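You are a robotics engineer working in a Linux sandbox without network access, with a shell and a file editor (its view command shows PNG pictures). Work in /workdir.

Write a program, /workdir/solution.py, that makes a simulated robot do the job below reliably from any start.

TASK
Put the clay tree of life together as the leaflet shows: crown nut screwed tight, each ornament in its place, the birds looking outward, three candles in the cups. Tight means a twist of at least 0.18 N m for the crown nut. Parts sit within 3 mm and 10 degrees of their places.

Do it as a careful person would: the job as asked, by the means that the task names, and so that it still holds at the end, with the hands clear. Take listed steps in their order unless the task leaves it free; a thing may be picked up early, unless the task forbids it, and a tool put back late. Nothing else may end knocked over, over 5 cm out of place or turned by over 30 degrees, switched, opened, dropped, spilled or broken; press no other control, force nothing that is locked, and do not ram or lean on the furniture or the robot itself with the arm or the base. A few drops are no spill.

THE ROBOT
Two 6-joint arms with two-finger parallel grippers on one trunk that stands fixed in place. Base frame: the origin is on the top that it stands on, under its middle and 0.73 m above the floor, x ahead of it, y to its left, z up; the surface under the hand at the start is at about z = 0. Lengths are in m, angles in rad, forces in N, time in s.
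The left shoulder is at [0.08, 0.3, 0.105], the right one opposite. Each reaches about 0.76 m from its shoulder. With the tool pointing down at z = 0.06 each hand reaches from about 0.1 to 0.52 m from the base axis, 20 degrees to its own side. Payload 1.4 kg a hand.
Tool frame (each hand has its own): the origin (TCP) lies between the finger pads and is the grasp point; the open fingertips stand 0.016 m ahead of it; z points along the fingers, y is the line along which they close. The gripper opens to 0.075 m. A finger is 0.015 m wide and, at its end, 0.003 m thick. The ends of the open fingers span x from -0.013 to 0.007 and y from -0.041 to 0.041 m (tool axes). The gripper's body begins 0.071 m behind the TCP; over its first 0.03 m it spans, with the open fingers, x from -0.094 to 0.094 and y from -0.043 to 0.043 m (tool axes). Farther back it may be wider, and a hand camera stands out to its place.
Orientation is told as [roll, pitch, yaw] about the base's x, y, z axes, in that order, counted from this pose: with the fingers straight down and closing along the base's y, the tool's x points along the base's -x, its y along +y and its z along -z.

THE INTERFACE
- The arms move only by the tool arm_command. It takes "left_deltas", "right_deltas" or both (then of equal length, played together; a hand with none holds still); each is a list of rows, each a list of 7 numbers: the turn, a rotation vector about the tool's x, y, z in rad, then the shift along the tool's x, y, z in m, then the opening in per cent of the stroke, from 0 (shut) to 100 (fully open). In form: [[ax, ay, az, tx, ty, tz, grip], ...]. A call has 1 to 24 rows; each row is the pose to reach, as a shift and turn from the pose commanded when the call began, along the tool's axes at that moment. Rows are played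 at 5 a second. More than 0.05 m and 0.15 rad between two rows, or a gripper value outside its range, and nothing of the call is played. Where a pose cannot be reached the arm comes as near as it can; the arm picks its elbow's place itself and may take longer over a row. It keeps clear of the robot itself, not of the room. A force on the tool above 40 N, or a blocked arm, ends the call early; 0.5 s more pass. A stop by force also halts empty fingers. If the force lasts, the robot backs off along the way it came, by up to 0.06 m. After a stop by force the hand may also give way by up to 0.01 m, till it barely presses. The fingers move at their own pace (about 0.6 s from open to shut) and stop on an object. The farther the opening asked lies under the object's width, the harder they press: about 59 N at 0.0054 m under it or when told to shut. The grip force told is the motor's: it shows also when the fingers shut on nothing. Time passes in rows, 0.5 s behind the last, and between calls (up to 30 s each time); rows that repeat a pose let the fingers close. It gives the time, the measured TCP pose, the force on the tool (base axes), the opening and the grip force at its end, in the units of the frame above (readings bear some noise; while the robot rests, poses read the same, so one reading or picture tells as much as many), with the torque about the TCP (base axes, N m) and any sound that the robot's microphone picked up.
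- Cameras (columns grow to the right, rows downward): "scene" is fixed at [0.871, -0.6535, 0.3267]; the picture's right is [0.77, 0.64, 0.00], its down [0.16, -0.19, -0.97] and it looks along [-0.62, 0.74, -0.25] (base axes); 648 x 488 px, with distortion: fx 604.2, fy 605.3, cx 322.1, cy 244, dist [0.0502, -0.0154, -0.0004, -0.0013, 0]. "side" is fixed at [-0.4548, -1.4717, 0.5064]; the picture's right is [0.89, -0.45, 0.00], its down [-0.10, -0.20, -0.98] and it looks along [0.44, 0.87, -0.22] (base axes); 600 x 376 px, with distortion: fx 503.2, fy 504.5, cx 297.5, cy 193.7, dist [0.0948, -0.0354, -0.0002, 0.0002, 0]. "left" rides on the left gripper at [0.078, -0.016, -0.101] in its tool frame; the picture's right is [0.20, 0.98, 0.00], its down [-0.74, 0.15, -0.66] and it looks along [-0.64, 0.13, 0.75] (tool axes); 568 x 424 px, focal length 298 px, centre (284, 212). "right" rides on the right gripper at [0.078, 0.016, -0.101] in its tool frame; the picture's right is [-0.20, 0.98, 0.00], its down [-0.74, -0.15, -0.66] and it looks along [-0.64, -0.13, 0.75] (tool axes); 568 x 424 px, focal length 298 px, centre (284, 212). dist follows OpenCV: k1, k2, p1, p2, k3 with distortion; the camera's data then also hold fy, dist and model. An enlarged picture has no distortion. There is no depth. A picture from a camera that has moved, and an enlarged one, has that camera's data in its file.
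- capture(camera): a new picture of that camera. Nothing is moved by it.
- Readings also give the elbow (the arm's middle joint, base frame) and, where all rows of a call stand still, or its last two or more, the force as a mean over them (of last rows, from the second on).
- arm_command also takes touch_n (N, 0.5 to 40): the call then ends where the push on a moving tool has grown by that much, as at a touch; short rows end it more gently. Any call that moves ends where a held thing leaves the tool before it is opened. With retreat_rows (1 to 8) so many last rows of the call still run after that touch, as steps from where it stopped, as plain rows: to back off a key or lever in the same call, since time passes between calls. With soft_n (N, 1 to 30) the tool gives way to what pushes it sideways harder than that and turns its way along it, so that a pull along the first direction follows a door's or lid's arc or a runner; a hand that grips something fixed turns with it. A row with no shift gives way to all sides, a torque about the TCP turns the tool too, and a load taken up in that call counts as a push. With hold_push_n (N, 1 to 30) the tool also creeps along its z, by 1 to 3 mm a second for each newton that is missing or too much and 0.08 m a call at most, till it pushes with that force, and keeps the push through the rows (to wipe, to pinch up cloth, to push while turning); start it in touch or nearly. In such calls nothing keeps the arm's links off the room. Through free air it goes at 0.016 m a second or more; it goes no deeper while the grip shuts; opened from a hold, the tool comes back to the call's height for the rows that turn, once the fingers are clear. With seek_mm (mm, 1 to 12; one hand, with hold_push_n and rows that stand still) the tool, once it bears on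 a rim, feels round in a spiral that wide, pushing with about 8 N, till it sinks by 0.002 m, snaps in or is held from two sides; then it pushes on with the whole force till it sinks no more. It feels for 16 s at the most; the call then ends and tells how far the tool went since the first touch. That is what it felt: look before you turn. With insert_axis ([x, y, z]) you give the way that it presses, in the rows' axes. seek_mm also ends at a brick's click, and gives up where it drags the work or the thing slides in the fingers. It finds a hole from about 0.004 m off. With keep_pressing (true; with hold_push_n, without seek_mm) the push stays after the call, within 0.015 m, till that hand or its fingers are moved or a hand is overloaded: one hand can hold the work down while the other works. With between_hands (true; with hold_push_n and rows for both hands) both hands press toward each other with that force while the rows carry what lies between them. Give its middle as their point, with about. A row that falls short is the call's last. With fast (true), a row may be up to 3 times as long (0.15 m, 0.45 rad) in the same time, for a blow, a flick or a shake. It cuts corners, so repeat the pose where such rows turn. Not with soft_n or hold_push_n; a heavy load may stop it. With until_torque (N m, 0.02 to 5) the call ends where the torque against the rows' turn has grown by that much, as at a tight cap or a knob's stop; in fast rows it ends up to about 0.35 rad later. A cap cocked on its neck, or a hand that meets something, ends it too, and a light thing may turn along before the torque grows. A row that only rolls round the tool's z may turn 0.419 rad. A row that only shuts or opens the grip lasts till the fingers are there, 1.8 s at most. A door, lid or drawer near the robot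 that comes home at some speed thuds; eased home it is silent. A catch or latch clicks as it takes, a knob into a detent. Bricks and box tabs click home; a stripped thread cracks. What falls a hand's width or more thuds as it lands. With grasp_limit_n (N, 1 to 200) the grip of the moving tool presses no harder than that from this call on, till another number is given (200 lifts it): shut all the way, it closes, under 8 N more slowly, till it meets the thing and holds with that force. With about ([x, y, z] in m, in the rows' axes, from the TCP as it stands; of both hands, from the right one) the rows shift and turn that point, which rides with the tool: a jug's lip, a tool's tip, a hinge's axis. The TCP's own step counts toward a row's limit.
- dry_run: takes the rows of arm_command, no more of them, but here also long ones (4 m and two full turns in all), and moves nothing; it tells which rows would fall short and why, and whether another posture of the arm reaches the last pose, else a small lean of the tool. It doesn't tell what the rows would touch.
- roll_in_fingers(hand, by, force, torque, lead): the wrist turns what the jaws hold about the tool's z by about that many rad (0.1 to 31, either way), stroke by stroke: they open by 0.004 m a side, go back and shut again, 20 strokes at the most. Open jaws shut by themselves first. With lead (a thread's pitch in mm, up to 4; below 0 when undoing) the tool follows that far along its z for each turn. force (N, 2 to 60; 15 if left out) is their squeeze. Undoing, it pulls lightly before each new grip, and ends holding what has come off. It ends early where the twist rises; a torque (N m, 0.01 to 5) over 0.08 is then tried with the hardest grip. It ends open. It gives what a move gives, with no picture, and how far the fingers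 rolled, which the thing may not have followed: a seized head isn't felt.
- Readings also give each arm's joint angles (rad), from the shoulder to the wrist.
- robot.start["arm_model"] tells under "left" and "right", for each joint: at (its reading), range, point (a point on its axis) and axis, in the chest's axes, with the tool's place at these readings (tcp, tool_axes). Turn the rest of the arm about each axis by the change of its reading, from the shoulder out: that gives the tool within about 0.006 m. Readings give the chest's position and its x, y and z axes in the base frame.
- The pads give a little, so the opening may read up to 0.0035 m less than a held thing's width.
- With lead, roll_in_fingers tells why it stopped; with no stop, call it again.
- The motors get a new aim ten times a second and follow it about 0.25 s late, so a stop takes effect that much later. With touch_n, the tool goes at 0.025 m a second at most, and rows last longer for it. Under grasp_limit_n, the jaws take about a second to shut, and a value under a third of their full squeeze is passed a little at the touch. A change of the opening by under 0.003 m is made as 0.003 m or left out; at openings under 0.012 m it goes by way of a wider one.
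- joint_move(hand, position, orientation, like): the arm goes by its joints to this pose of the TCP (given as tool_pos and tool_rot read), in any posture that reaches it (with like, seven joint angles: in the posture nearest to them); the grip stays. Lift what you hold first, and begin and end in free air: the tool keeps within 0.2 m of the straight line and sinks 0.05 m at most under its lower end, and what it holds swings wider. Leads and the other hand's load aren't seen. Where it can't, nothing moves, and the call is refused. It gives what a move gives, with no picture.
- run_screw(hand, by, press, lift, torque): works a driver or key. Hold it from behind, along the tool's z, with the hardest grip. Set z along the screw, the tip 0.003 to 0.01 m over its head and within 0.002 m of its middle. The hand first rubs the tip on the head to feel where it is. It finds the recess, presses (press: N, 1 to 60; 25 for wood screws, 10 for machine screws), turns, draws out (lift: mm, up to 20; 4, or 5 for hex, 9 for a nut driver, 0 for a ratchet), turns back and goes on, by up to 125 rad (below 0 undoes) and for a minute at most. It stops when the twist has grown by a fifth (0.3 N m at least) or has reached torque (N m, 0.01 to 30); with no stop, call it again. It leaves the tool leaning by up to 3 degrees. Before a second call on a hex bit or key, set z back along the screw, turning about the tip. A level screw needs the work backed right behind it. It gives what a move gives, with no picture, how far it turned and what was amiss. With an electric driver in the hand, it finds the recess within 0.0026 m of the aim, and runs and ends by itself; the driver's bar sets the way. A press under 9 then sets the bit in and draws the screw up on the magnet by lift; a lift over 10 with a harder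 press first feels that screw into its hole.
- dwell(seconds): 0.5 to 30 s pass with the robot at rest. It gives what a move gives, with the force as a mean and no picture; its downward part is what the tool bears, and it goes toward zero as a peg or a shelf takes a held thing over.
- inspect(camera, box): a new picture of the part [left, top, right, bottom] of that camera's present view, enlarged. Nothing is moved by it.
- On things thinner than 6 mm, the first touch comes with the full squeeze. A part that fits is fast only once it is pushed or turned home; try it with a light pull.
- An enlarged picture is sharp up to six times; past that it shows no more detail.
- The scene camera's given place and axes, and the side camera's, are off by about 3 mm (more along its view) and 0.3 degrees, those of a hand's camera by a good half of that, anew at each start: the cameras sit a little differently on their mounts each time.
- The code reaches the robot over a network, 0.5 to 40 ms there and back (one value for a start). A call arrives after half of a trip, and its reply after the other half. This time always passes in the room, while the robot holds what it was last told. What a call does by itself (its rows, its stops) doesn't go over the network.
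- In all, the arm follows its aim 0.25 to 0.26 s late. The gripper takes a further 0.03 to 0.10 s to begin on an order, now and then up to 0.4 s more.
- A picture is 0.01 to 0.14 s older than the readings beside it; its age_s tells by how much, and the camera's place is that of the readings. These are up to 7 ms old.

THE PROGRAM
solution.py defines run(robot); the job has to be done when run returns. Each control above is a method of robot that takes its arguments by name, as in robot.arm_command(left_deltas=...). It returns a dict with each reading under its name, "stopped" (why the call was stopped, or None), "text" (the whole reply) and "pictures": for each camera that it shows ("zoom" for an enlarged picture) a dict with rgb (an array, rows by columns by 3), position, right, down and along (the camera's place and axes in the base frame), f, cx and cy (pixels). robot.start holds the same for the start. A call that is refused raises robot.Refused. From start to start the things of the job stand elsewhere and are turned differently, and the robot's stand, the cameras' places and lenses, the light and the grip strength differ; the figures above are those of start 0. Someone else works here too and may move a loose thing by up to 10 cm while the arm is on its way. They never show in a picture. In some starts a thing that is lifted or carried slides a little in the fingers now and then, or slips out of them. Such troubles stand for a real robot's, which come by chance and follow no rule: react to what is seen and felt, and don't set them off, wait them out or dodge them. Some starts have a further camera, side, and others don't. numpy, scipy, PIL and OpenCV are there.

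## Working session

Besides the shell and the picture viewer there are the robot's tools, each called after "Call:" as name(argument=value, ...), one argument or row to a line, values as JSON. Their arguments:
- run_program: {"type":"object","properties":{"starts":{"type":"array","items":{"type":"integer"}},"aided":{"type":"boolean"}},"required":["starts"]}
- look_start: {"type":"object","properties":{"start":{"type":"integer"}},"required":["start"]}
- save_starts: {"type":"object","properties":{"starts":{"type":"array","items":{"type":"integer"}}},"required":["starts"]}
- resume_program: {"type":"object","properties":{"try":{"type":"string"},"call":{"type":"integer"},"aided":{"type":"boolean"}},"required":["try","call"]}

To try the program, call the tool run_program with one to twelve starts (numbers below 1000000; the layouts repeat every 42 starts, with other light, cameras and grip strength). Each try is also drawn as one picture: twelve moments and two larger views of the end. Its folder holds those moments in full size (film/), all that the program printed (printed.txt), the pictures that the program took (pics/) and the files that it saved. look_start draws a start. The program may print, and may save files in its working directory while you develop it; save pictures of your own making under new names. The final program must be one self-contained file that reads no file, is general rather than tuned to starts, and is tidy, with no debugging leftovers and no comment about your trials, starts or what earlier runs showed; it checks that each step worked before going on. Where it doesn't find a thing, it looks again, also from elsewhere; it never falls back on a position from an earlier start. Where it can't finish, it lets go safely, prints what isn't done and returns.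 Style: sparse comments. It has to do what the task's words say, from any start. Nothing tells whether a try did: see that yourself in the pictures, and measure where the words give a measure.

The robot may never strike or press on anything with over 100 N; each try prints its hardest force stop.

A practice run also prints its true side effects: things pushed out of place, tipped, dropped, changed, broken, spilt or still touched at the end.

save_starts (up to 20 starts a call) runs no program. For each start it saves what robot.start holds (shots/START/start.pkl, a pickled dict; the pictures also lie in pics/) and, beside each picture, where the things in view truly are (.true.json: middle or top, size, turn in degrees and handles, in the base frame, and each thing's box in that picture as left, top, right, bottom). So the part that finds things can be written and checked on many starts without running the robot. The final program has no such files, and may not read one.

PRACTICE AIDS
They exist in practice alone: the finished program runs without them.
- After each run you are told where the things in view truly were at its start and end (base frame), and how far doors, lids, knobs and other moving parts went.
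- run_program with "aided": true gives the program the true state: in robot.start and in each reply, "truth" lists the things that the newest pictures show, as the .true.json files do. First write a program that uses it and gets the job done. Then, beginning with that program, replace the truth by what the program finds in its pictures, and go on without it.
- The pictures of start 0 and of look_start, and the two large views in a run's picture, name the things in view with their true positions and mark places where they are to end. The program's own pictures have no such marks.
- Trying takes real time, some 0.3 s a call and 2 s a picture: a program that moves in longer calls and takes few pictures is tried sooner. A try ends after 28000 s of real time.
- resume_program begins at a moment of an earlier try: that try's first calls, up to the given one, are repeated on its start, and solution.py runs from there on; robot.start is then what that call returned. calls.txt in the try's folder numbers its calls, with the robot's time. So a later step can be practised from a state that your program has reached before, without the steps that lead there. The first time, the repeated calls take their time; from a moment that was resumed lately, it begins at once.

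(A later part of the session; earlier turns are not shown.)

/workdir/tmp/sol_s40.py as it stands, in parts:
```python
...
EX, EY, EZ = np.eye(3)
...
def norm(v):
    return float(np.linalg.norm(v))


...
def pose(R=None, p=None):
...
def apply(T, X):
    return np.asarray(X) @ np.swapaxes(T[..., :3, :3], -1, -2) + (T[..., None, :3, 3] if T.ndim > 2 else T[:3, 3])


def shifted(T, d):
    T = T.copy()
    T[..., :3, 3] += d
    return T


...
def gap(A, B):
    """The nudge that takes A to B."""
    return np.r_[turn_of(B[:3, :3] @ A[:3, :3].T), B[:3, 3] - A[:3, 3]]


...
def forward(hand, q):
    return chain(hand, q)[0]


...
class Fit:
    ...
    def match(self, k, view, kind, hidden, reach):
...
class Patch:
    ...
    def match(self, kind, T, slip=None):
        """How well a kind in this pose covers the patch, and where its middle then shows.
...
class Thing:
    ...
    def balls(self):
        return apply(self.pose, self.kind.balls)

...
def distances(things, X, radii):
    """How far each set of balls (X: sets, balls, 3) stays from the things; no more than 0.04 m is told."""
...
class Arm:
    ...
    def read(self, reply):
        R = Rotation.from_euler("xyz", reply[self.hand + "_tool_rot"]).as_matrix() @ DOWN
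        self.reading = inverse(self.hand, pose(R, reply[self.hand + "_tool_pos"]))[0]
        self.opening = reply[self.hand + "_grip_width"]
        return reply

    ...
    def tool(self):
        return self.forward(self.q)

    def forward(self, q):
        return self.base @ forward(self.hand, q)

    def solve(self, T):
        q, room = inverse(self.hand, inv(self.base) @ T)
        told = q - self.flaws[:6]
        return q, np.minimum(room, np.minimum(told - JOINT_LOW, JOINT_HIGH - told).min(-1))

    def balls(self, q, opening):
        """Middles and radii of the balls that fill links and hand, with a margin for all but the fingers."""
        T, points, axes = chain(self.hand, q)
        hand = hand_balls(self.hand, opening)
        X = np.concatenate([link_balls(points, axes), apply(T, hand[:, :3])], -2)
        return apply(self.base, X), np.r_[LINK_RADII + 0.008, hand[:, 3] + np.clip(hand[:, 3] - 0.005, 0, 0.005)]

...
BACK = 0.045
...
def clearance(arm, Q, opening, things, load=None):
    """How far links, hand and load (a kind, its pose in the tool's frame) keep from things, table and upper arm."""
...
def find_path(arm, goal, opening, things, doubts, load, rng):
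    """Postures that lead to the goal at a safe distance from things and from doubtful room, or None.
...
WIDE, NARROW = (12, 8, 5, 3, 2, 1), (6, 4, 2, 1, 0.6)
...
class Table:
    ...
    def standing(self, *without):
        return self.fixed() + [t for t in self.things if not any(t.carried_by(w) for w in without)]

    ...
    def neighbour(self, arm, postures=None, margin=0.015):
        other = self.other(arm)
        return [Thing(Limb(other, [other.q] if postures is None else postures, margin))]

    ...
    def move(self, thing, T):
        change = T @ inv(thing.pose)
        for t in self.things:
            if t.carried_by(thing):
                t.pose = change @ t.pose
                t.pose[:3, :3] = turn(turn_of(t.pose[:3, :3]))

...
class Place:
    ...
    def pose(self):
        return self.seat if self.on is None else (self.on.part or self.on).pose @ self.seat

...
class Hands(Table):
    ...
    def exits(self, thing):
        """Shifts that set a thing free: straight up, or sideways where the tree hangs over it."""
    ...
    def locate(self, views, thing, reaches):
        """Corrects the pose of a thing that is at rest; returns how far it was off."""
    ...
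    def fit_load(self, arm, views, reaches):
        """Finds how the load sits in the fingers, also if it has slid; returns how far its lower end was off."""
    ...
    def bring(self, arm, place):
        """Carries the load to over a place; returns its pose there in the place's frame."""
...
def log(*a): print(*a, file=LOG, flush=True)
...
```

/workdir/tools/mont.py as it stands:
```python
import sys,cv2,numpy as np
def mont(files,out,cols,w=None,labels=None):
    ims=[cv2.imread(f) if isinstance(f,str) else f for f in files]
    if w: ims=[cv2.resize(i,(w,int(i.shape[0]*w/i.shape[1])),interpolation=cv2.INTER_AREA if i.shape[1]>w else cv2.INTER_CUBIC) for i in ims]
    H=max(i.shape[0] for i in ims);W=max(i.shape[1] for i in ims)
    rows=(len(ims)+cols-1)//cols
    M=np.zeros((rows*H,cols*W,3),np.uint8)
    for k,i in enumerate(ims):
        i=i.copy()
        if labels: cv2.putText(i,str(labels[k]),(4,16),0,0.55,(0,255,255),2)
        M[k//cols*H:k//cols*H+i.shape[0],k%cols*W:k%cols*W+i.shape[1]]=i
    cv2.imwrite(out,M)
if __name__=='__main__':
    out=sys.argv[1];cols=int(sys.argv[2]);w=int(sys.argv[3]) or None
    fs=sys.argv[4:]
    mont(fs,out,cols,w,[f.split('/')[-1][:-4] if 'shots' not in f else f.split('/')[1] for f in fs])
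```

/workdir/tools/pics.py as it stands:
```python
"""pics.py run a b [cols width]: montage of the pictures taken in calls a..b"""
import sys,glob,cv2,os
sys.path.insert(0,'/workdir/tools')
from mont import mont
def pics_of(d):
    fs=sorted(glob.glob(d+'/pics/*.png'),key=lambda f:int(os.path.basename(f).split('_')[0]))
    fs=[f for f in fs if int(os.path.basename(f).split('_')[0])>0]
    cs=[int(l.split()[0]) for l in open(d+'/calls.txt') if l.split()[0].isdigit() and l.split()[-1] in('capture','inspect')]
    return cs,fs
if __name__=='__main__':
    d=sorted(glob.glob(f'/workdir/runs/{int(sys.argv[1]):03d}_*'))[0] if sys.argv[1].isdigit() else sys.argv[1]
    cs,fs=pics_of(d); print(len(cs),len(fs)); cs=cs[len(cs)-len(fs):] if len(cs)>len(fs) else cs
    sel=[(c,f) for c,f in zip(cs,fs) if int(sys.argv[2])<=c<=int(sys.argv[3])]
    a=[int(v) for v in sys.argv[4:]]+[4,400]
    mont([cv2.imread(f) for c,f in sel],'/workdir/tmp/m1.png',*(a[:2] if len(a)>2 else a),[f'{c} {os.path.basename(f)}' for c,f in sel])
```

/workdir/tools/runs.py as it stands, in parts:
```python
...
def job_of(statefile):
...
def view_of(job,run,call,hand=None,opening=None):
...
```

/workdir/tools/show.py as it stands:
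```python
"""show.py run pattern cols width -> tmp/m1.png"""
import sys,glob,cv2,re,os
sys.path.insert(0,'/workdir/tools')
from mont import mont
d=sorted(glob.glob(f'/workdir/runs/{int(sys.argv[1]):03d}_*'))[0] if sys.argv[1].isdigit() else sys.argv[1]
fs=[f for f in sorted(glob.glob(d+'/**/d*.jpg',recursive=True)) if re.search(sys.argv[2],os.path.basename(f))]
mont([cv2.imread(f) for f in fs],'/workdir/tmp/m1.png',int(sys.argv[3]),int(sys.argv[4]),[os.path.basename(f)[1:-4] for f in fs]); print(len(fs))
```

```bash
cd /workdir && python tools/show.py runs/040_start117 'd03(8[5-9]|9[0-3])' 3 520; ls runs/040_start117/state_08* runs/040_start117/state_09*; grep -n "thud" -B3 -A3 runs/040_start117/printed.txt | head -20; ls runs/040_start117 | grep -v "^d0\|^d1\|^state"; cat tools/runs.py
```

```text
9
runs/040_start117/state_0881_fill_teal_bird.pkl
runs/040_start117/state_0976_straighten_teal_bird.pkl
runs/040_start117/state_0992_straighten_teal_bird.pkl
calls.txt
film
film.png
log.txt
pics
printed.txt
solution.py
# exec after tools/dev.py: replay helpers
import json,pickle,glob,os
from pics import pics_of
class _Stub:
    class Refused(Exception): pass
    def __init__(s,start=0): s.start=pickle.load(open(f'/workdir/shots/{start}/start.pkl','rb')); s.n=0
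    def capture(s,camera): return s.start
def rundir(n): return sorted(glob.glob(f'/workdir/runs/{int(n):03d}_*'))[0] if str(n).isdigit() else n
def job_of(statefile):
    st=pickle.load(open(statefile,'rb')); job=Job(_Stub())
    job.things=[Thing(job.kinds[n],T) for n,T,h in st['things']]; job.fixtures=[Thing(job.kinds[n],T) for n,T in st['fixtures']]
    job.yard = ConvexHull(st['yard']) if st.get('yard') is not None else None; job.fence_in(); at=lambda k: None if k is None else job.things[k]
    for t,s in zip(job.things,st['things']): t.host=at(s[2])
    for p,(k,seat) in zip(job.steps,st['parts']):
        p.part=at(k)
        if p.name in('foot','crown nut'): p.seat=seat
    job.foot=job.things[0]; job.__dict__.update(st['flags']); job.rng.bit_generator.state=st['rng']
    for a,d,k in zip(job.arms,st['arms'],st['loads']):
        a.__dict__.update(d); a.assume(a.flaws); a.load=at(k); a.reading=inverse(a.hand,a.aim)[0]; a.opening=a.grip
    return job
def view_of(job,run,call,hand=None,opening=None):
    cs,fs=pics_of(rundir(run)); cs=cs[len(cs)-len(fs):]; f=fs[cs.index(call)]
    pic=json.load(open(f[:-3]+'json')); pic['rgb']=cv2.imread(f)[:,:,::-1]; v=View(pic)
    if hand is None: hand=min((0,1),key=lambda k:norm(v.pose[:3,3]-BASE[HANDS[k]]))
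    a=job.arms[hand]; a.reading=inverse(a.hand,v.pose@inv(a.told_lens))[0]; v.pose=a.camera(a.reading)
    if opening is not None: a.opening=opening
    v.hands=[o for shape,T in a.fingers() for o in outlines(v,shape,T)]
    return v
```

View /workdir/tmp/m1.png

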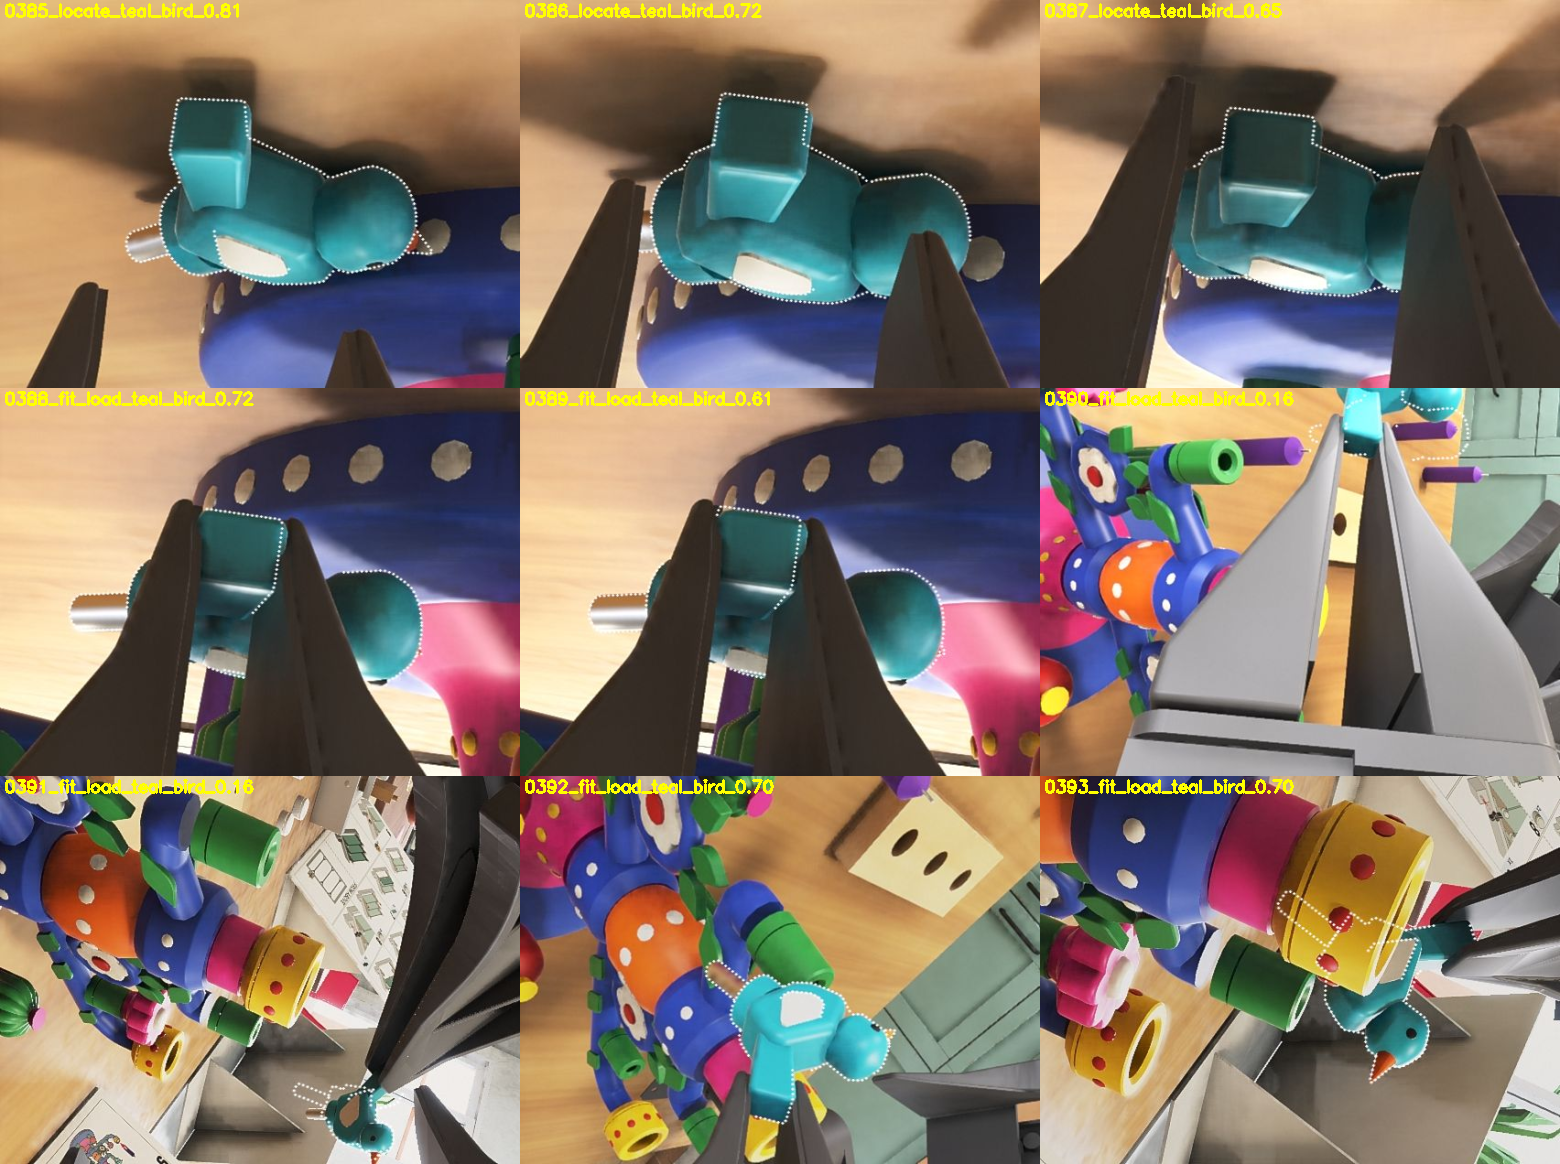

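```bash
cd /workdir && cat > tmp/t50.py <<'EOF'
exec(open('/workdir/tools/dev.py').read()); exec(open('/workdir/tools/runs.py').read())
run='runs/040_start117'
job=job_of(run+'/state_0881_fill_teal_bird.pkl'); arm=job.arms[0]
thing=[t for t in job.things if t.kind.name=='teal bird'][0]; fl=job.named['orange flower'].part
views=[]
for k,c in enumerate((884,887,891)):
    v=view_of(job,run,c,0,0.0236)
    if views: views[-1].slack=0.0015
    views=views[-1:]+[v]; job.locate(views,thing,NARROW if k else WIDE)
    print(c,'tool',arm.tool[:3,3]*1e3,'q',arm.q,'room',arm.solve(arm.tool)[1],'clear',clearance(arm,arm.q[None],0.0236,job.standing(thing))*1e3)
arm.held=inv(arm.tool)@thing.pose; arm.load=thing
print('bird',thing.centre*1e3,'flower',fl.centre*1e3,'exits',job.exits(thing))
v=view_of(job,run,896,0,0.0085); job.move(thing,arm.tool@arm.held); job.fit_load(arm,[v],WIDE[1:])
print('tool',arm.tool[:3,3]*1e3,'q',arm.q,'room',arm.solve(arm.tool)[1])
place=job.named['teal bird']
job.arms[1].reading=job.arms[1].home-job.arms[1].flaws[:6]
def travel(a,q,may=True):
    global path
    path=find_path(a,q,a.opening,job.standing(a.load)+job.neighbour(a),job.shades+[job.unseen],(thing.kind,a.held),job.rng)
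job.travel=travel
for rep in range(3):
    job.bring(arm,place); print(path)
    C=np.vstack([arm.q,path]); Q=np.vstack([np.linspace(a,b,int(np.abs(b-a).max()/0.03)+1,endpoint=False) for a,b in zip(C,C[1:])])
    for q in Q[:40 if rep==0 else 0]:
        T=arm.forward(q); X=apply(T@arm.held,thing.kind.balls)[None]
        print(q,T[:3,3]*1e3,'hand %.1f bird %.1f | flower: hand %.1f bird %.1f'%(distances(job.standing(thing),*arm.balls(q[None],0.0085))[0]*1e3,distances(job.standing(thing),X,0.0)[0]*1e3,distances([fl],*arm.balls(q[None],0.0085))[0]*1e3,distances([fl],X,0.0)[0]*1e3))
v=view_of(job,run,900,0,0.0085); print('after',arm.q)
EOF
python tmp/t50.py
```

```text
884 tool [126.43  37.42  53.27] q [-1.47 -0.35  2.5   0.4   0.38  0.53] room 0.5510981568430493 clear [17.95]
887 tool [133.58  24.21  32.6 ] q [-1.5  -0.18  2.45  0.38  0.5   0.74] room 0.6005775833320346 clear [1.3]
891 tool [143.57  19.96  16.75] q [-1.46 -0.12  2.47  0.3   0.48  0.7 ] room 0.5851571535615592 clear [2.46]
bird [168.43  -0.44   7.44] flower [179.96 -32.79  86.7 ] exits [array([0.  , 0.  , 0.03])]
tool [144.69   2.58  44.18] q [-1.46 -0.15  2.4   0.35  0.5   0.75] room 0.657666848055364
[[-1.41 -0.5   2.35  0.51  0.58 -0.2 ]
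 [-1.25 -0.7   2.32  0.27  0.32 -1.06]
 [-1.13 -0.51  2.43  0.21  0.47 -1.92]]
[-1.46 -0.15  2.4   0.35  0.5   0.75] [144.69   2.58  44.18] hand -16.0 bird 14.8 | flower: hand 11.2 bird 28.7
[-1.46 -0.16  2.39  0.35  0.5   0.72] [146.26   3.84  47.4 ] hand -12.0 bird 10.5 | flower: hand 11.4 bird 26.1
[-1.46 -0.17  2.39  0.36  0.5   0.7 ] [147.84   5.14  50.63] hand -8.0 bird 7.5 | flower: hand 13.1 bird 23.3
[-1.46 -0.18  2.39  0.36  0.51  0.67] [149.44   6.46  53.87] hand -3.7 bird 4.5 | flower: hand 15.6 bird 20.4
[-1.46 -0.19  2.39  0.37  0.51  0.64] [151.04   7.82  57.13] hand 1.1 bird 1.5 | flower: hand 17.9 bird 17.6
[-1.46 -0.2   2.39  0.37  0.51  0.61] [152.66   9.2   60.39] hand 5.0 bird 0.0 | flower: hand 18.8 bird 14.7
[-1.45 -0.21  2.39  0.38  0.51  0.58] [154.28  10.6   63.67] hand 9.9 bird 0.0 | flower: hand 18.8 bird 12.2
[-1.45 -0.23  2.38  0.38  0.52  0.55] [155.91  12.04  66.96] hand 11.4 bird 0.0 | flower: hand 19.0 bird 9.5
[-1.45 -0.24  2.38  0.39  0.52  0.52] [157.55  13.5   70.26] hand 15.1 bird 1.5 | flower: hand 19.7 bird 5.9
[-1.45 -0.25  2.38  0.39  0.52  0.49] [159.2   14.98  73.58] hand 17.9 bird 0.0 | flower: hand 20.3 bird 4.7
[-1.45 -0.26  2.38  0.4   0.52  0.46] [160.85  16.49  76.9 ] hand 19.9 bird 0.0 | flower: hand 21.9 bird 4.2
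[-1.45 -0.27  2.38  0.4   0.53  0.43] [162.5   18.03  80.24] hand 20.6 bird 1.5 | flower: hand 22.3 bird 5.8
[-1.44 -0.28  2.38  0.41  0.53  0.4 ] [164.16  19.6   83.58] hand 22.2 bird 3.4 | flower: hand 23.2 bird 7.2
[-1.44 -0.29  2.38  0.41  0.53  0.37] [165.82  21.19  86.94] hand 22.2 bird 4.2 | flower: hand 24.3 bird 6.0
[-1.44 -0.3   2.37  0.42  0.53  0.34] [167.48  22.8   90.31] hand 22.2 bird 6.4 | flower: hand 25.4 bird 6.4
[-1.44 -0.31  2.37  0.42  0.54  0.31] [169.14  24.44  93.69] hand 24.0 bird 5.7 | flower: hand 26.8 bird 5.7
[-1.44 -0.32  2.37  0.43  0.54  0.28] [170.8   26.1   97.08] hand 24.0 bird 3.7 | flower: hand 28.3 bird 3.7
[-1.44 -0.34  2.37  0.43  0.54  0.25] [172.46  27.79 100.48] hand 25.9 bird 5.0 | flower: hand 29.6 bird 5.0
[-1.43 -0.35  2.37  0.44  0.54  0.22] [174.11  29.5  103.89] hand 25.9 bird 7.0 | flower: hand 29.8 bird 7.0
[-1.43 -0.36  2.37  0.44  0.55  0.19] [175.76  31.23 107.31] hand 27.6 bird 8.5 | flower: hand 30.0 bird 8.5
[-1.43 -0.37  2.37  0.45  0.55  0.16] [177.4   32.99 110.74] hand 27.6 bird 10.8 | flower: hand 30.3 bird 10.8
[-1.43 -0.38  2.36  0.45  0.55  0.13] [179.04  34.77 114.18] hand 29.4 bird 12.1 | flower: hand 32.6 bird 12.9
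[-1.43 -0.39  2.36  0.46  0.55  0.1 ] [180.66  36.58 117.63] hand 29.4 bird 13.6 | flower: hand 35.6 bird 16.3
[-1.43 -0.4   2.36  0.46  0.56  0.07] [182.28  38.4  121.09] hand 31.5 bird 14.1 | flower: hand 38.0 bird 20.3
[-1.42 -0.41  2.36  0.47  0.56  0.04] [183.89  40.25 124.56] hand 31.5 bird 14.9 | flower: hand 40.0 bird 23.8
[-1.42 -0.42  2.36  0.47  0.56  0.01] [185.49  42.13 128.03] hand 33.7 bird 13.9 | flower: hand 40.0 bird 27.1
[-1.42 -0.44  2.36  0.48  0.56 -0.02] [187.07  44.02 131.51] hand 33.7 bird 13.2 | flower: hand 40.0 bird 28.7
[-1.42 -0.45  2.35  0.48  0.57 -0.05] [188.65  45.94 135.  ] hand 36.0 bird 13.2 | flower: hand 40.0 bird 30.5
[-1.42 -0.46  2.35  0.49  0.57 -0.08] [190.2   47.87 138.5 ] hand 36.0 bird 14.3 | flower: hand 40.0 bird 32.3
[-1.42 -0.47  2.35  0.49  0.57 -0.11] [191.75  49.83 142.  ] hand 38.5 bird 15.0 | flower: hand 40.0 bird 34.6
[-1.41 -0.48  2.35  0.5   0.57 -0.14] [193.27  51.81 145.5 ] hand 31.7 bird 16.0 | flower: hand 40.0 bird 37.1
[-1.41 -0.49  2.35  0.5   0.58 -0.17] [194.78  53.82 149.02] hand 31.1 bird 17.0 | flower: hand 40.0 bird 39.9
[-1.41 -0.5   2.35  0.51  0.58 -0.2 ] [196.27  55.84 152.53] hand 30.4 bird 19.0 | flower: hand 40.0 bird 40.0
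[-1.41 -0.51  2.35  0.5   0.57 -0.23] [197.76  54.97 155.72] hand 30.1 bird 17.0 | flower: hand 40.0 bird 40.0
[-1.4  -0.52  2.34  0.49  0.56 -0.26] [199.26  54.12 158.97] hand 29.7 bird 16.0 | flower: hand 40.0 bird 40.0
[-1.39 -0.52  2.34  0.48  0.55 -0.29] [200.77  53.29 162.28] hand 29.3 bird 15.1 | flower: hand 40.0 bird 40.0
[-1.39 -0.53  2.34  0.48  0.54 -0.32] [202.28  52.48 165.67] hand 28.8 bird 14.1 | flower: hand 40.0 bird 40.0
[-1.38 -0.54  2.34  0.47  0.53 -0.35] [203.8   51.69 169.12] hand 28.4 bird 13.7 | flower: hand 40.0 bird 40.0
[-1.38 -0.54  2.34  0.46  0.52 -0.38] [205.32  50.92 172.63] hand 28.0 bird 12.9 | flower: hand 40.0 bird 40.0
[-1.37 -0.55  2.34  0.45  0.52 -0.41] [206.84  50.18 176.22] hand 27.7 bird 14.0 | flower: hand 40.0 bird 40.0
[[-1.51 -0.56  2.39  0.33  0.38 -0.01]
 [-1.33 -0.66  2.32  0.26  0.38 -0.79]
 [-1.13 -0.51  2.43  0.21  0.47 -1.92]]
[[-1.44 -0.22  2.42  0.31  0.48  0.45]
 [-1.49 -0.42  2.34  0.19  0.53  0.41]
 [-1.32 -0.65  2.37  0.27  0.47 -0.93]
 [-1.13 -0.51  2.43  0.21  0.47 -1.92]]
after [-1.13 -0.52  2.45  0.18  0.47 -1.91]
```

```bash
cd /workdir && sed -n 150,252p runs/040_start117/log.txt | cut -c1-190 | grep -v "disc\|spot_foot"; python tools/show.py runs/040_start117 'd00(7[0-9]|8[0-9]|9[0-9])_locate_pome' 4 400
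```

```text
FILL front right pomegranate [call 180 t 274 real 329]
  carry pomegranate [140.5 285.7  13.1] tilt 68 left cost 11.09 w 32.0 in part 60 on table 15 -> free spot [ 243.9 -192.9    4.9] [call 180 t 274 real 374]
       locate pomegranate 1 0.89 deg [0.  0.3 0.1] mm [ 1.4 -2.3 -0.7] d84 c183
       locate pomegranate 2 0.83 deg [0.1 0.4 0. ] mm [ 0.9 -0.8 -0.8] d85 c186
       locate pomegranate 2 0.87 deg [ 0.  -0.1 -0.2] mm [-0.2  0.4  0.4] d86 c189
  !! TROUBLE Trouble the fingers did not close as they should ['fill', 'carry', 'take', 'pinch', 'pinch'] [call 190 t 319 real 400]
    pinch 32.0 -> 25.3 25.2
RECOVER front right pomegranate [call 192 t 322 real 402]
    find_foot [call 196 t 327 real 406]
FILL front right pomegranate [call 199 t 332 real 411]
  carry pomegranate [142.5 283.   13.1] tilt 68 left cost 12.2 w 32.0 in part 56 on table 33 -> free spot [ 161.5 -203.2    4.9] [call 199 t 332 real 464]
       locate pomegranate 1 0.9 deg [  4.8  -1.9 -12.7] mm [-0.9 -6.  -0.4] d88 c202
       locate pomegranate 2 0.83 deg [-0.   0.1  0.2] mm [-0.1 -0.2 -0.6] d89 c205
   !! REACH 206 left hand out of reach, approached as far as the arm can: row 3 (row 3: the arm would meet the robot's body; short by 0.006 m and 0.0 rad)
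       locate pomegranate 2 0.84 deg [-0.   0.   0.1] mm [ 0.1  0.3 -0.4] d90 c207
  !! TROUBLE Trouble the arm was stopped ['carry', 'take', '__enter__', 'hand_at', 'follow_up'] [call 207 t 375 real 492]
RECOVER front right pomegranate [call 209 t 378 real 494]
    find_foot [call 213 t 385 real 499]
FILL front right pomegranate [call 218 t 393 real 507]
  carry pomegranate [141.6 277.1  13.1] tilt 68 left cost 13.23 w 32.0 in part 60 on table 8 -> free spot [ 197.4 -202.2    4.9] [call 218 t 393 real 556]
       locate pomegranate 1 0.89 deg [-0.  -0.1  0. ] mm [-0.6  0.7 -0.8] d92 c220
       locate pomegranate 2 0.81 deg [0.1 0.5 0.3] mm [ 0.5  0.3 -0.3] d93 c222
       locate pomegranate 2 0.8 deg [0.  0.2 0.1] mm [-0.3 -0.  -0. ] d94 c225
  !! TROUBLE Trouble the fingers did not close as they should ['fill', 'carry', 'take', 'pinch', 'pinch'] [call 226 t 432 real 580]
    pinch 32.0 -> 0.0 39.1
RECOVER front right pomegranate [call 228 t 435 real 582]
    find_foot [call 232 t 440 real 585]
FILL front right pomegranate [call 237 t 446 real 592]
  carry pomegranate [141.1 278.1  13.1] tilt 68 left cost 14.8 w 30.0 in part 51 on table 31 -> free spot [ 180.9 -194.9    4.9] [call 237 t 446 real 640]
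       locate pomegranate 1 0.0 deg [0. 0. 0.] mm [0. 0. 0.] d96 c239
  !! TROUBLE Trouble the pomegranate is not where it was ['carry', 'take', '__enter__', 'hand_at', 'locate'] [call 239 t 479 real 659]
RECOVER front right pomegranate [call 239 t 479 real 659]
    find_foot [call 243 t 486 real 663]
    search [call 246 t 489 real 667]
      98 rec1 pomegranate 0.79 [116.8 258.9  12.6] tilt 68 low -0.6
      99 rec2 pomegranate 0.85 [116.4 258.8   9.3] tilt 68 low -3.9
   searched: missing [] unsure [] [call 253 t 501 real 676]
FILL front right pomegranate [call 253 t 501 real 676]
  carry pomegranate [116.4 258.8  13.1] tilt 68 left cost 17.45 w 32.0 in part 54 on table 14 -> free spot [ 209.8 -136.8    4.9] [call 253 t 501 real 720]
       locate pomegranate 1 0.85 deg [ 0.  -0.1 -0.2] mm [ 1.1 -2.2 -0.7] d100 c256
       locate pomegranate 2 0.78 deg [-0.2 -0.   0.1] mm [-0.1 -0.8 -0.1] d101 c259
       locate pomegranate 2 0.73 deg [0.4 0.2 0.2] mm [0.6 0.9 0.3] d102 c262
  !! TROUBLE Trouble the fingers did not close as they should ['fill', 'carry', 'take', 'pinch', 'pinch'] [call 263 t 545 real 747]
    pinch 32.0 -> 25.5 25.8
RECOVER front right pomegranate [call 265 t 548 real 750]
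    find_foot [call 269 t 554 real 753]
FILL front right pomegranate [call 272 t 557 real 757]
  carry pomegranate [118.1 256.7  13.1] tilt 68 left cost 19.24 w 32.0 in part 58 on table 25 -> free spot [ 216.  -142.6    4.9] [call 272 t 557 real 800]
       locate pomegranate 1 0.86 deg [0.2 0.5 0.9] mm [-0.3 -0.3 -1.2] d104 c274
       locate pomegranate 2 0.78 deg [-0.2  0.   0.2] mm [ 0.7 -0.4  0.1] d105 c276
       locate pomegranate 2 0.73 deg [0.  0.1 0.2] mm [-0.5 -0.3 -0.1] d106 c278
  !! TROUBLE Trouble the fingers did not close as they should ['fill', 'carry', 'take', 'pinch', 'pinch'] [call 279 t 595 real 820]
    pinch 32.0 -> 26.0 25.2
RECOVER front right pomegranate [call 281 t 597 real 821]
    find_foot [call 285 t 603 real 825]
FILL front right pomegranate [call 290 t 609 real 830]
  carry pomegranate [117.9 255.7  13.1] tilt 68 left cost 16.99 w 32.0 in part 59 on table 37 -> free spot [ 232.2 -167.     4.9] [call 290 t 609 real 868]
       locate pomegranate 1 0.89 deg [ 0.7 -0.9 -2.7] mm [-1.5 -1.4 -1.1] d108 c292
       locate pomegranate 2 0.82 deg [-0.2 -0.   0.1] mm [ 0.2 -0.7 -0.2] d109 c295
       locate pomegranate 2 0.81 deg [0.3 0.2 0.2] mm [-0.1  0.1 -0.2] d110 c298
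    pinch 32.0 -> 26.2 24.1
   !! REACH 300 left hand out of reach, approached as far as the arm can: row 1 (row 1: the arm would meet the robot's body; short by 0.005 m and 0.0 rad)
  !! TROUBLE Trouble the arm was stopped ['carry', 'take', 'bear', 'follow_up'] [call 301 t 653 real 897]
RECOVER front right pomegranate [call 301 t 653 real 897]
   !! REACH 304 left hand out of reach, approached as far as the arm can: row 1 (row 1: the arm would meet the robot's body; short by 0.022 m and 0.017 rad)
  !! TROUBLE Trouble the arm was stopped ['work', 'recover', 'withdraw', 'travel', 'follow_up'] [call 305 t 657 real 902]
RECOVER front right pomegranate [call 305 t 657 real 902]
   !! REACH 308 left hand out of reach, approached as far as the arm can: row 1 (row 1: the arm would meet the robot's body; short by 0.02 m and 0.0 rad)
  !! TROUBLE Trouble the arm was stopped ['work', 'recover', 'withdraw', 'travel', 'follow_up'] [call 309 t 661 real 906]
RECOVER front right pomegranate [call 309 t 661 real 906]
   !! REACH 312 left hand out of reach, approached as far as the arm can: row 1 (row 1: the arm would meet the robot's body; short by 0.021 m and 0.0 rad)
  !! TROUBLE Trouble the arm was stopped ['work', 'recover', 'withdraw', 'travel', 'follow_up'] [call 313 t 665 real 911]
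RECOVER front right pomegranate [call 313 t 665 real 911]
    find_foot [call 317 t 671 real 918]
    lay_aside [call 322 t 677 real 927]
    set_down [call 322 t 677 real 928]
       fit_load pomegranate 1 0.6 deg [-1.8 -1.3  1.7] mm [0.8 3.2 1.9] d112 c326
       fit_load pomegranate 1 0.15 deg [ 0.1  0.1 -0.2] mm [-0.5  0.2 -0.1] d113 c326
    load off 4.4
    bear 7.0 off [-0.   0.6  0.1] tilt 0.2 F [-1.0, 2.7, -0.4] w 26.2
    search [call 330 t 696 real 948]
      114 rec1 pomegranate 0.90 [ 168.7 -117.8   12.2] tilt 68 low -1.0
      115 rec2 pomegranate 0.88 [ 168.6 -118.9   10.2] tilt 68 low -3.0
   searched: missing [] unsure [] [call 336 t 702 real 954]
FILL front right pomegranate [call 336 t 702 real 954]
13
```

View /workdir/tmp/m1.png

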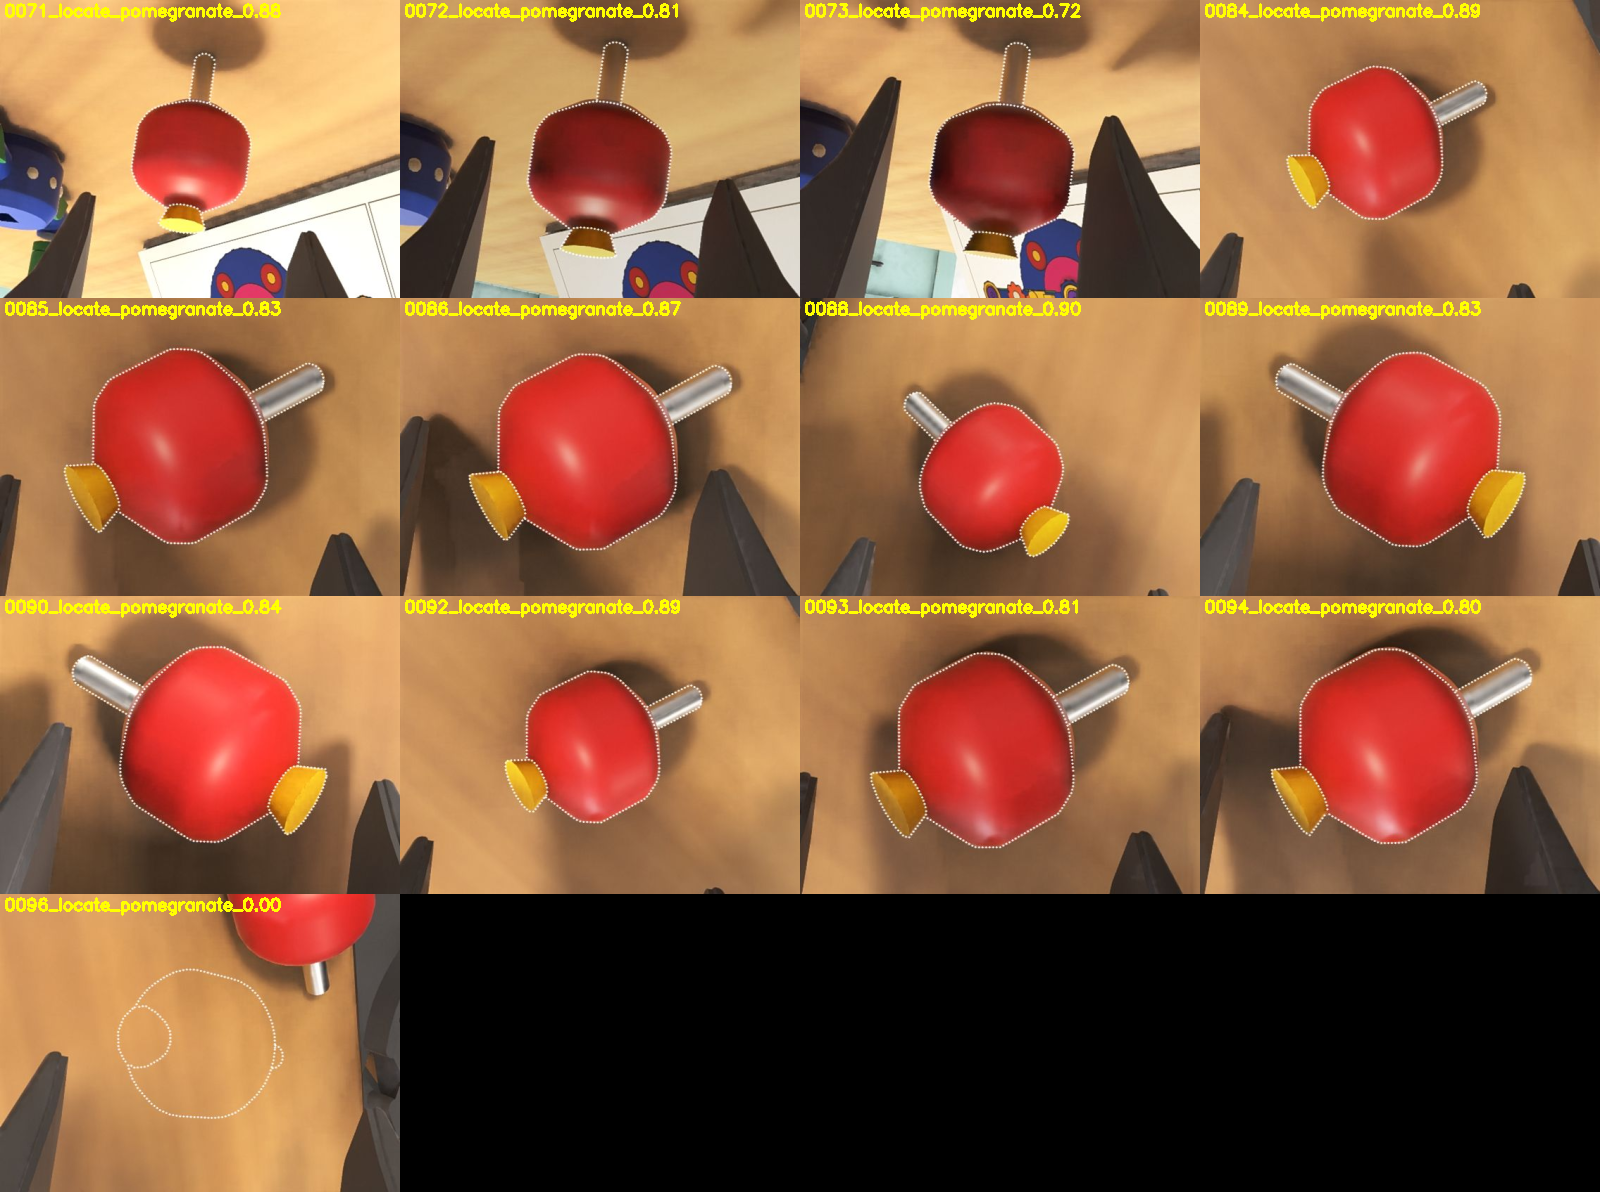

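```bash
cd /workdir && cat > tmp/t51.py <<'EOF'
exec(open('/workdir/tools/dev.py').read()); exec(open('/workdir/tools/runs.py').read())
run='runs/040_start117'
job=job_of(run+'/state_0881_fill_teal_bird.pkl'); arm=job.arms[0]
thing=[t for t in job.things if t.kind.name=='teal bird'][0]; P0=thing.pose.copy()
print('exits',job.exits(thing))
views=[]
for k,c in enumerate((884,887,891)):
    v=view_of(job,run,c,0,0.0236)
    if views: views[-1].slack=0.0015
    views=views[-1:]+[v]; job.locate(views,thing,NARROW if k else WIDE)
g=inv(thing.pose)@arm.tool
h=min(thing.kind.holds,key=lambda h:norm(gap(h.grasp,g)*[.1,.1,.1,1,1,1])); print(gap(thing.pose@h.grasp,arm.tool)*1e3)
for name,P in (('planned',P0),('seen',thing.pose)):
    T=P@h.grasp
    for tag,U,w in (('back',T@pose(None,-BACK*EZ),.0236),('20',T@pose(None,-.02*EZ),.0236),('goal',T,.0236),('10',shifted(T,.01*EZ),.0086),('25',shifted(T,.025*EZ),.0086)):
        q=arm.solve(U)[0]; X,r=arm.balls(q[None],w); d=distances(job.standing(thing),X[0][:,None],r[:,None]); k=np.argmin(d)
        print(name,tag,U[:3,3]*1e3,'%.1f'%(d.min()*1e3),apply(inv(U),X[0,k])*1e3,r[k])
EOF
python tmp/t51.py; grep -n "clearance(" src/*.py
```

```text
exits [array([0.  , 0.  , 0.03])]
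[ 14.18   0.39 -11.17  -0.22   5.46  -0.78]
planned back [129.03  37.61  51.74] 16.2 [ -4. -27. -88.] 0.024
planned 20 [139.91  25.78  32.59] 13.7 [ -4. -27. -88.] 0.024
planned goal [148.61  16.31  17.27] 4.3 [-81.  -24.8 -55. ] 0.018000000000000002
planned 10 [148.61  16.31  27.27] 7.0 [-81.  -17.3 -55. ] 0.018000000000000002
planned 25 [148.61  16.31  42.27] 13.7 [-61.  -13.3 -42. ] 0.013000000000000001
seen back [120.19  31.15  52.05] -6.3 [ -74.26  -31.94 -166.3 ] 0.044000000000000004
seen 20 [133.3   21.9   32.87] 0.3 [ -4. -27. -88.] 0.024
seen goal [143.79  14.5   17.53] -1.2 [  84.  -17. -109.] 0.028
seen 10 [143.79  14.5   27.53] -1.2 [  84.  -17. -109.] 0.028
seen 25 [143.79  14.5   42.53] -1.2 [  84.  -17. -109.] 0.028
src/f_plan.py:42:def clearance(arm, Q, opening, things, load=None):
src/f_plan.py:79:                least[live] = np.minimum(least[live], clearance(arm, q, width + opening, things))
src/f_plan.py:96:    tight = [clearance(arm, ends, opening, group, load) for group in (things, doubts)]
src/f_plan.py:103:            ok &= clearance(arm, Q, opening, group, load) > np.minimum(need.min(1), 0.022)
src/g_eyes.py:113:        if clearance(arm, arm.q[None], opening, self.standing())[0] > 0.005:
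src/g_eyes.py:141:        ok &= clearance(arm, Q, STROKE, self.obstacles() + self.neighbour(arm, beside)) > 0.025
```

```bash
cd /workdir && cat > tmp/t52.py <<'EOF'
import re,glob,numpy as np
rows=[]
for f in sorted(glob.glob('runs/03[4-9]_*/log.txt')+glob.glob('runs/04*/log.txt')):
    L=open(f).read().split('\n'); name=None
    for i,l in enumerate(L):
        if l.startswith('  carry'): name=l[8:100]
        if l.startswith('    pinch') and L[i+1].startswith('    bear'):
            b=re.match(r'    bear (\S+) off \[(.*?)\]',L[i+1]); o=np.array(b[2].split(),float); rows.append((np.hypot(*o[:2]),o[2],f[5:-8],i,name))
v=np.array([r[:2] for r in rows]); print(len(v),np.percentile(v[:,0],[50,90,97,99]),np.percentile(v[:,1],[1,10,50,90,99]))
for r in sorted(rows)[-14:]: print('%.1f %.1f'%r[:2],*r[2:])
EOF
python tmp/t52.py
```

```text
640 [1.14017543 3.04424899 6.75970283 8.42638064] [-6.322 -3.1   -0.7    0.7    2.483]
7.4 -3.9 036_start47 103 foot [ 316.5 -193.5   74.5] tilt 0 right cost 0.71 w 5.6 in part 20 on table 20 -> foot [ 30
7.6 -3.0 039_start80 91 foot [290.4 -81.8  74.5] tilt 0 right cost 0.58 w 5.6 in part 20 on table 20 -> foot [324. -
7.6 1.3 037_start70 1007 yellow bird [188.2 409.1   7.2] tilt 90 left cost 4.0 w 8.6 in part 69 on table 30 -> yellow
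7.8 -4.3 040_start99 87 foot [314.4  67.9  74.5] tilt 0 left cost 0.69 w 9.000000000000002 in part 20 on table 20 ->
7.8 -4.0 039_start105 92 foot [ 285.6 -388.1   74.5] tilt 0 right cost 0.94 w 9.000000000000002 in part 20 on table 2
8.0 -3.6 036_start158 92 foot [ 284.9 -129.8   74.5] tilt 0 right cost 0.59 w 9.000000000000002 in part 20 on table 2
8.1 -5.0 036_start62 95 foot [207.8  51.8  74.5] tilt 0 right cost 0.56 w 5.6 in part 20 on table 20 -> foot [252.  
8.6 3.4 040_start117 857 teal bird [169.6  -3.4   7.2] tilt 90 left cost 4.21 w 8.6 in part 62 on table 40 -> teal bi
9.2 -5.4 039_start50 93 foot [209.7   5.3  74.5] tilt 0 left cost 0.57 w 5.6 in part 20 on table 20 -> foot [264.   
11.1 -6.8 039_start42 97 foot [426.6 -11.9  74.5] tilt 0 left cost 0.71 w 9.000000000000002 in part 30 on table 30 ->
11.2 -5.4 039_start91 93 foot [337.3 -72.7  74.5] tilt 0 left cost 0.78 w 5.6 in part 30 on table 30 -> foot [336. -3
11.5 -6.4 039_start94 104 foot [397.1  -9.2  74.5] tilt 0 right cost 0.84 w 5.6 in part 30 on table 30 -> foot [348. -
11.7 2.7 039_start80 242 pomegranate [219.8  -6.7  21.4] tilt 146 left cost 9.37 w 30.0 in part 107 on table 45 -> fr
12.7 -4.2 037_start70 138 foot [412.6  68.1  74.5] tilt 0 left cost 0.78 w 5.6 in part 30 on table 30 -> foot [312.  1
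```

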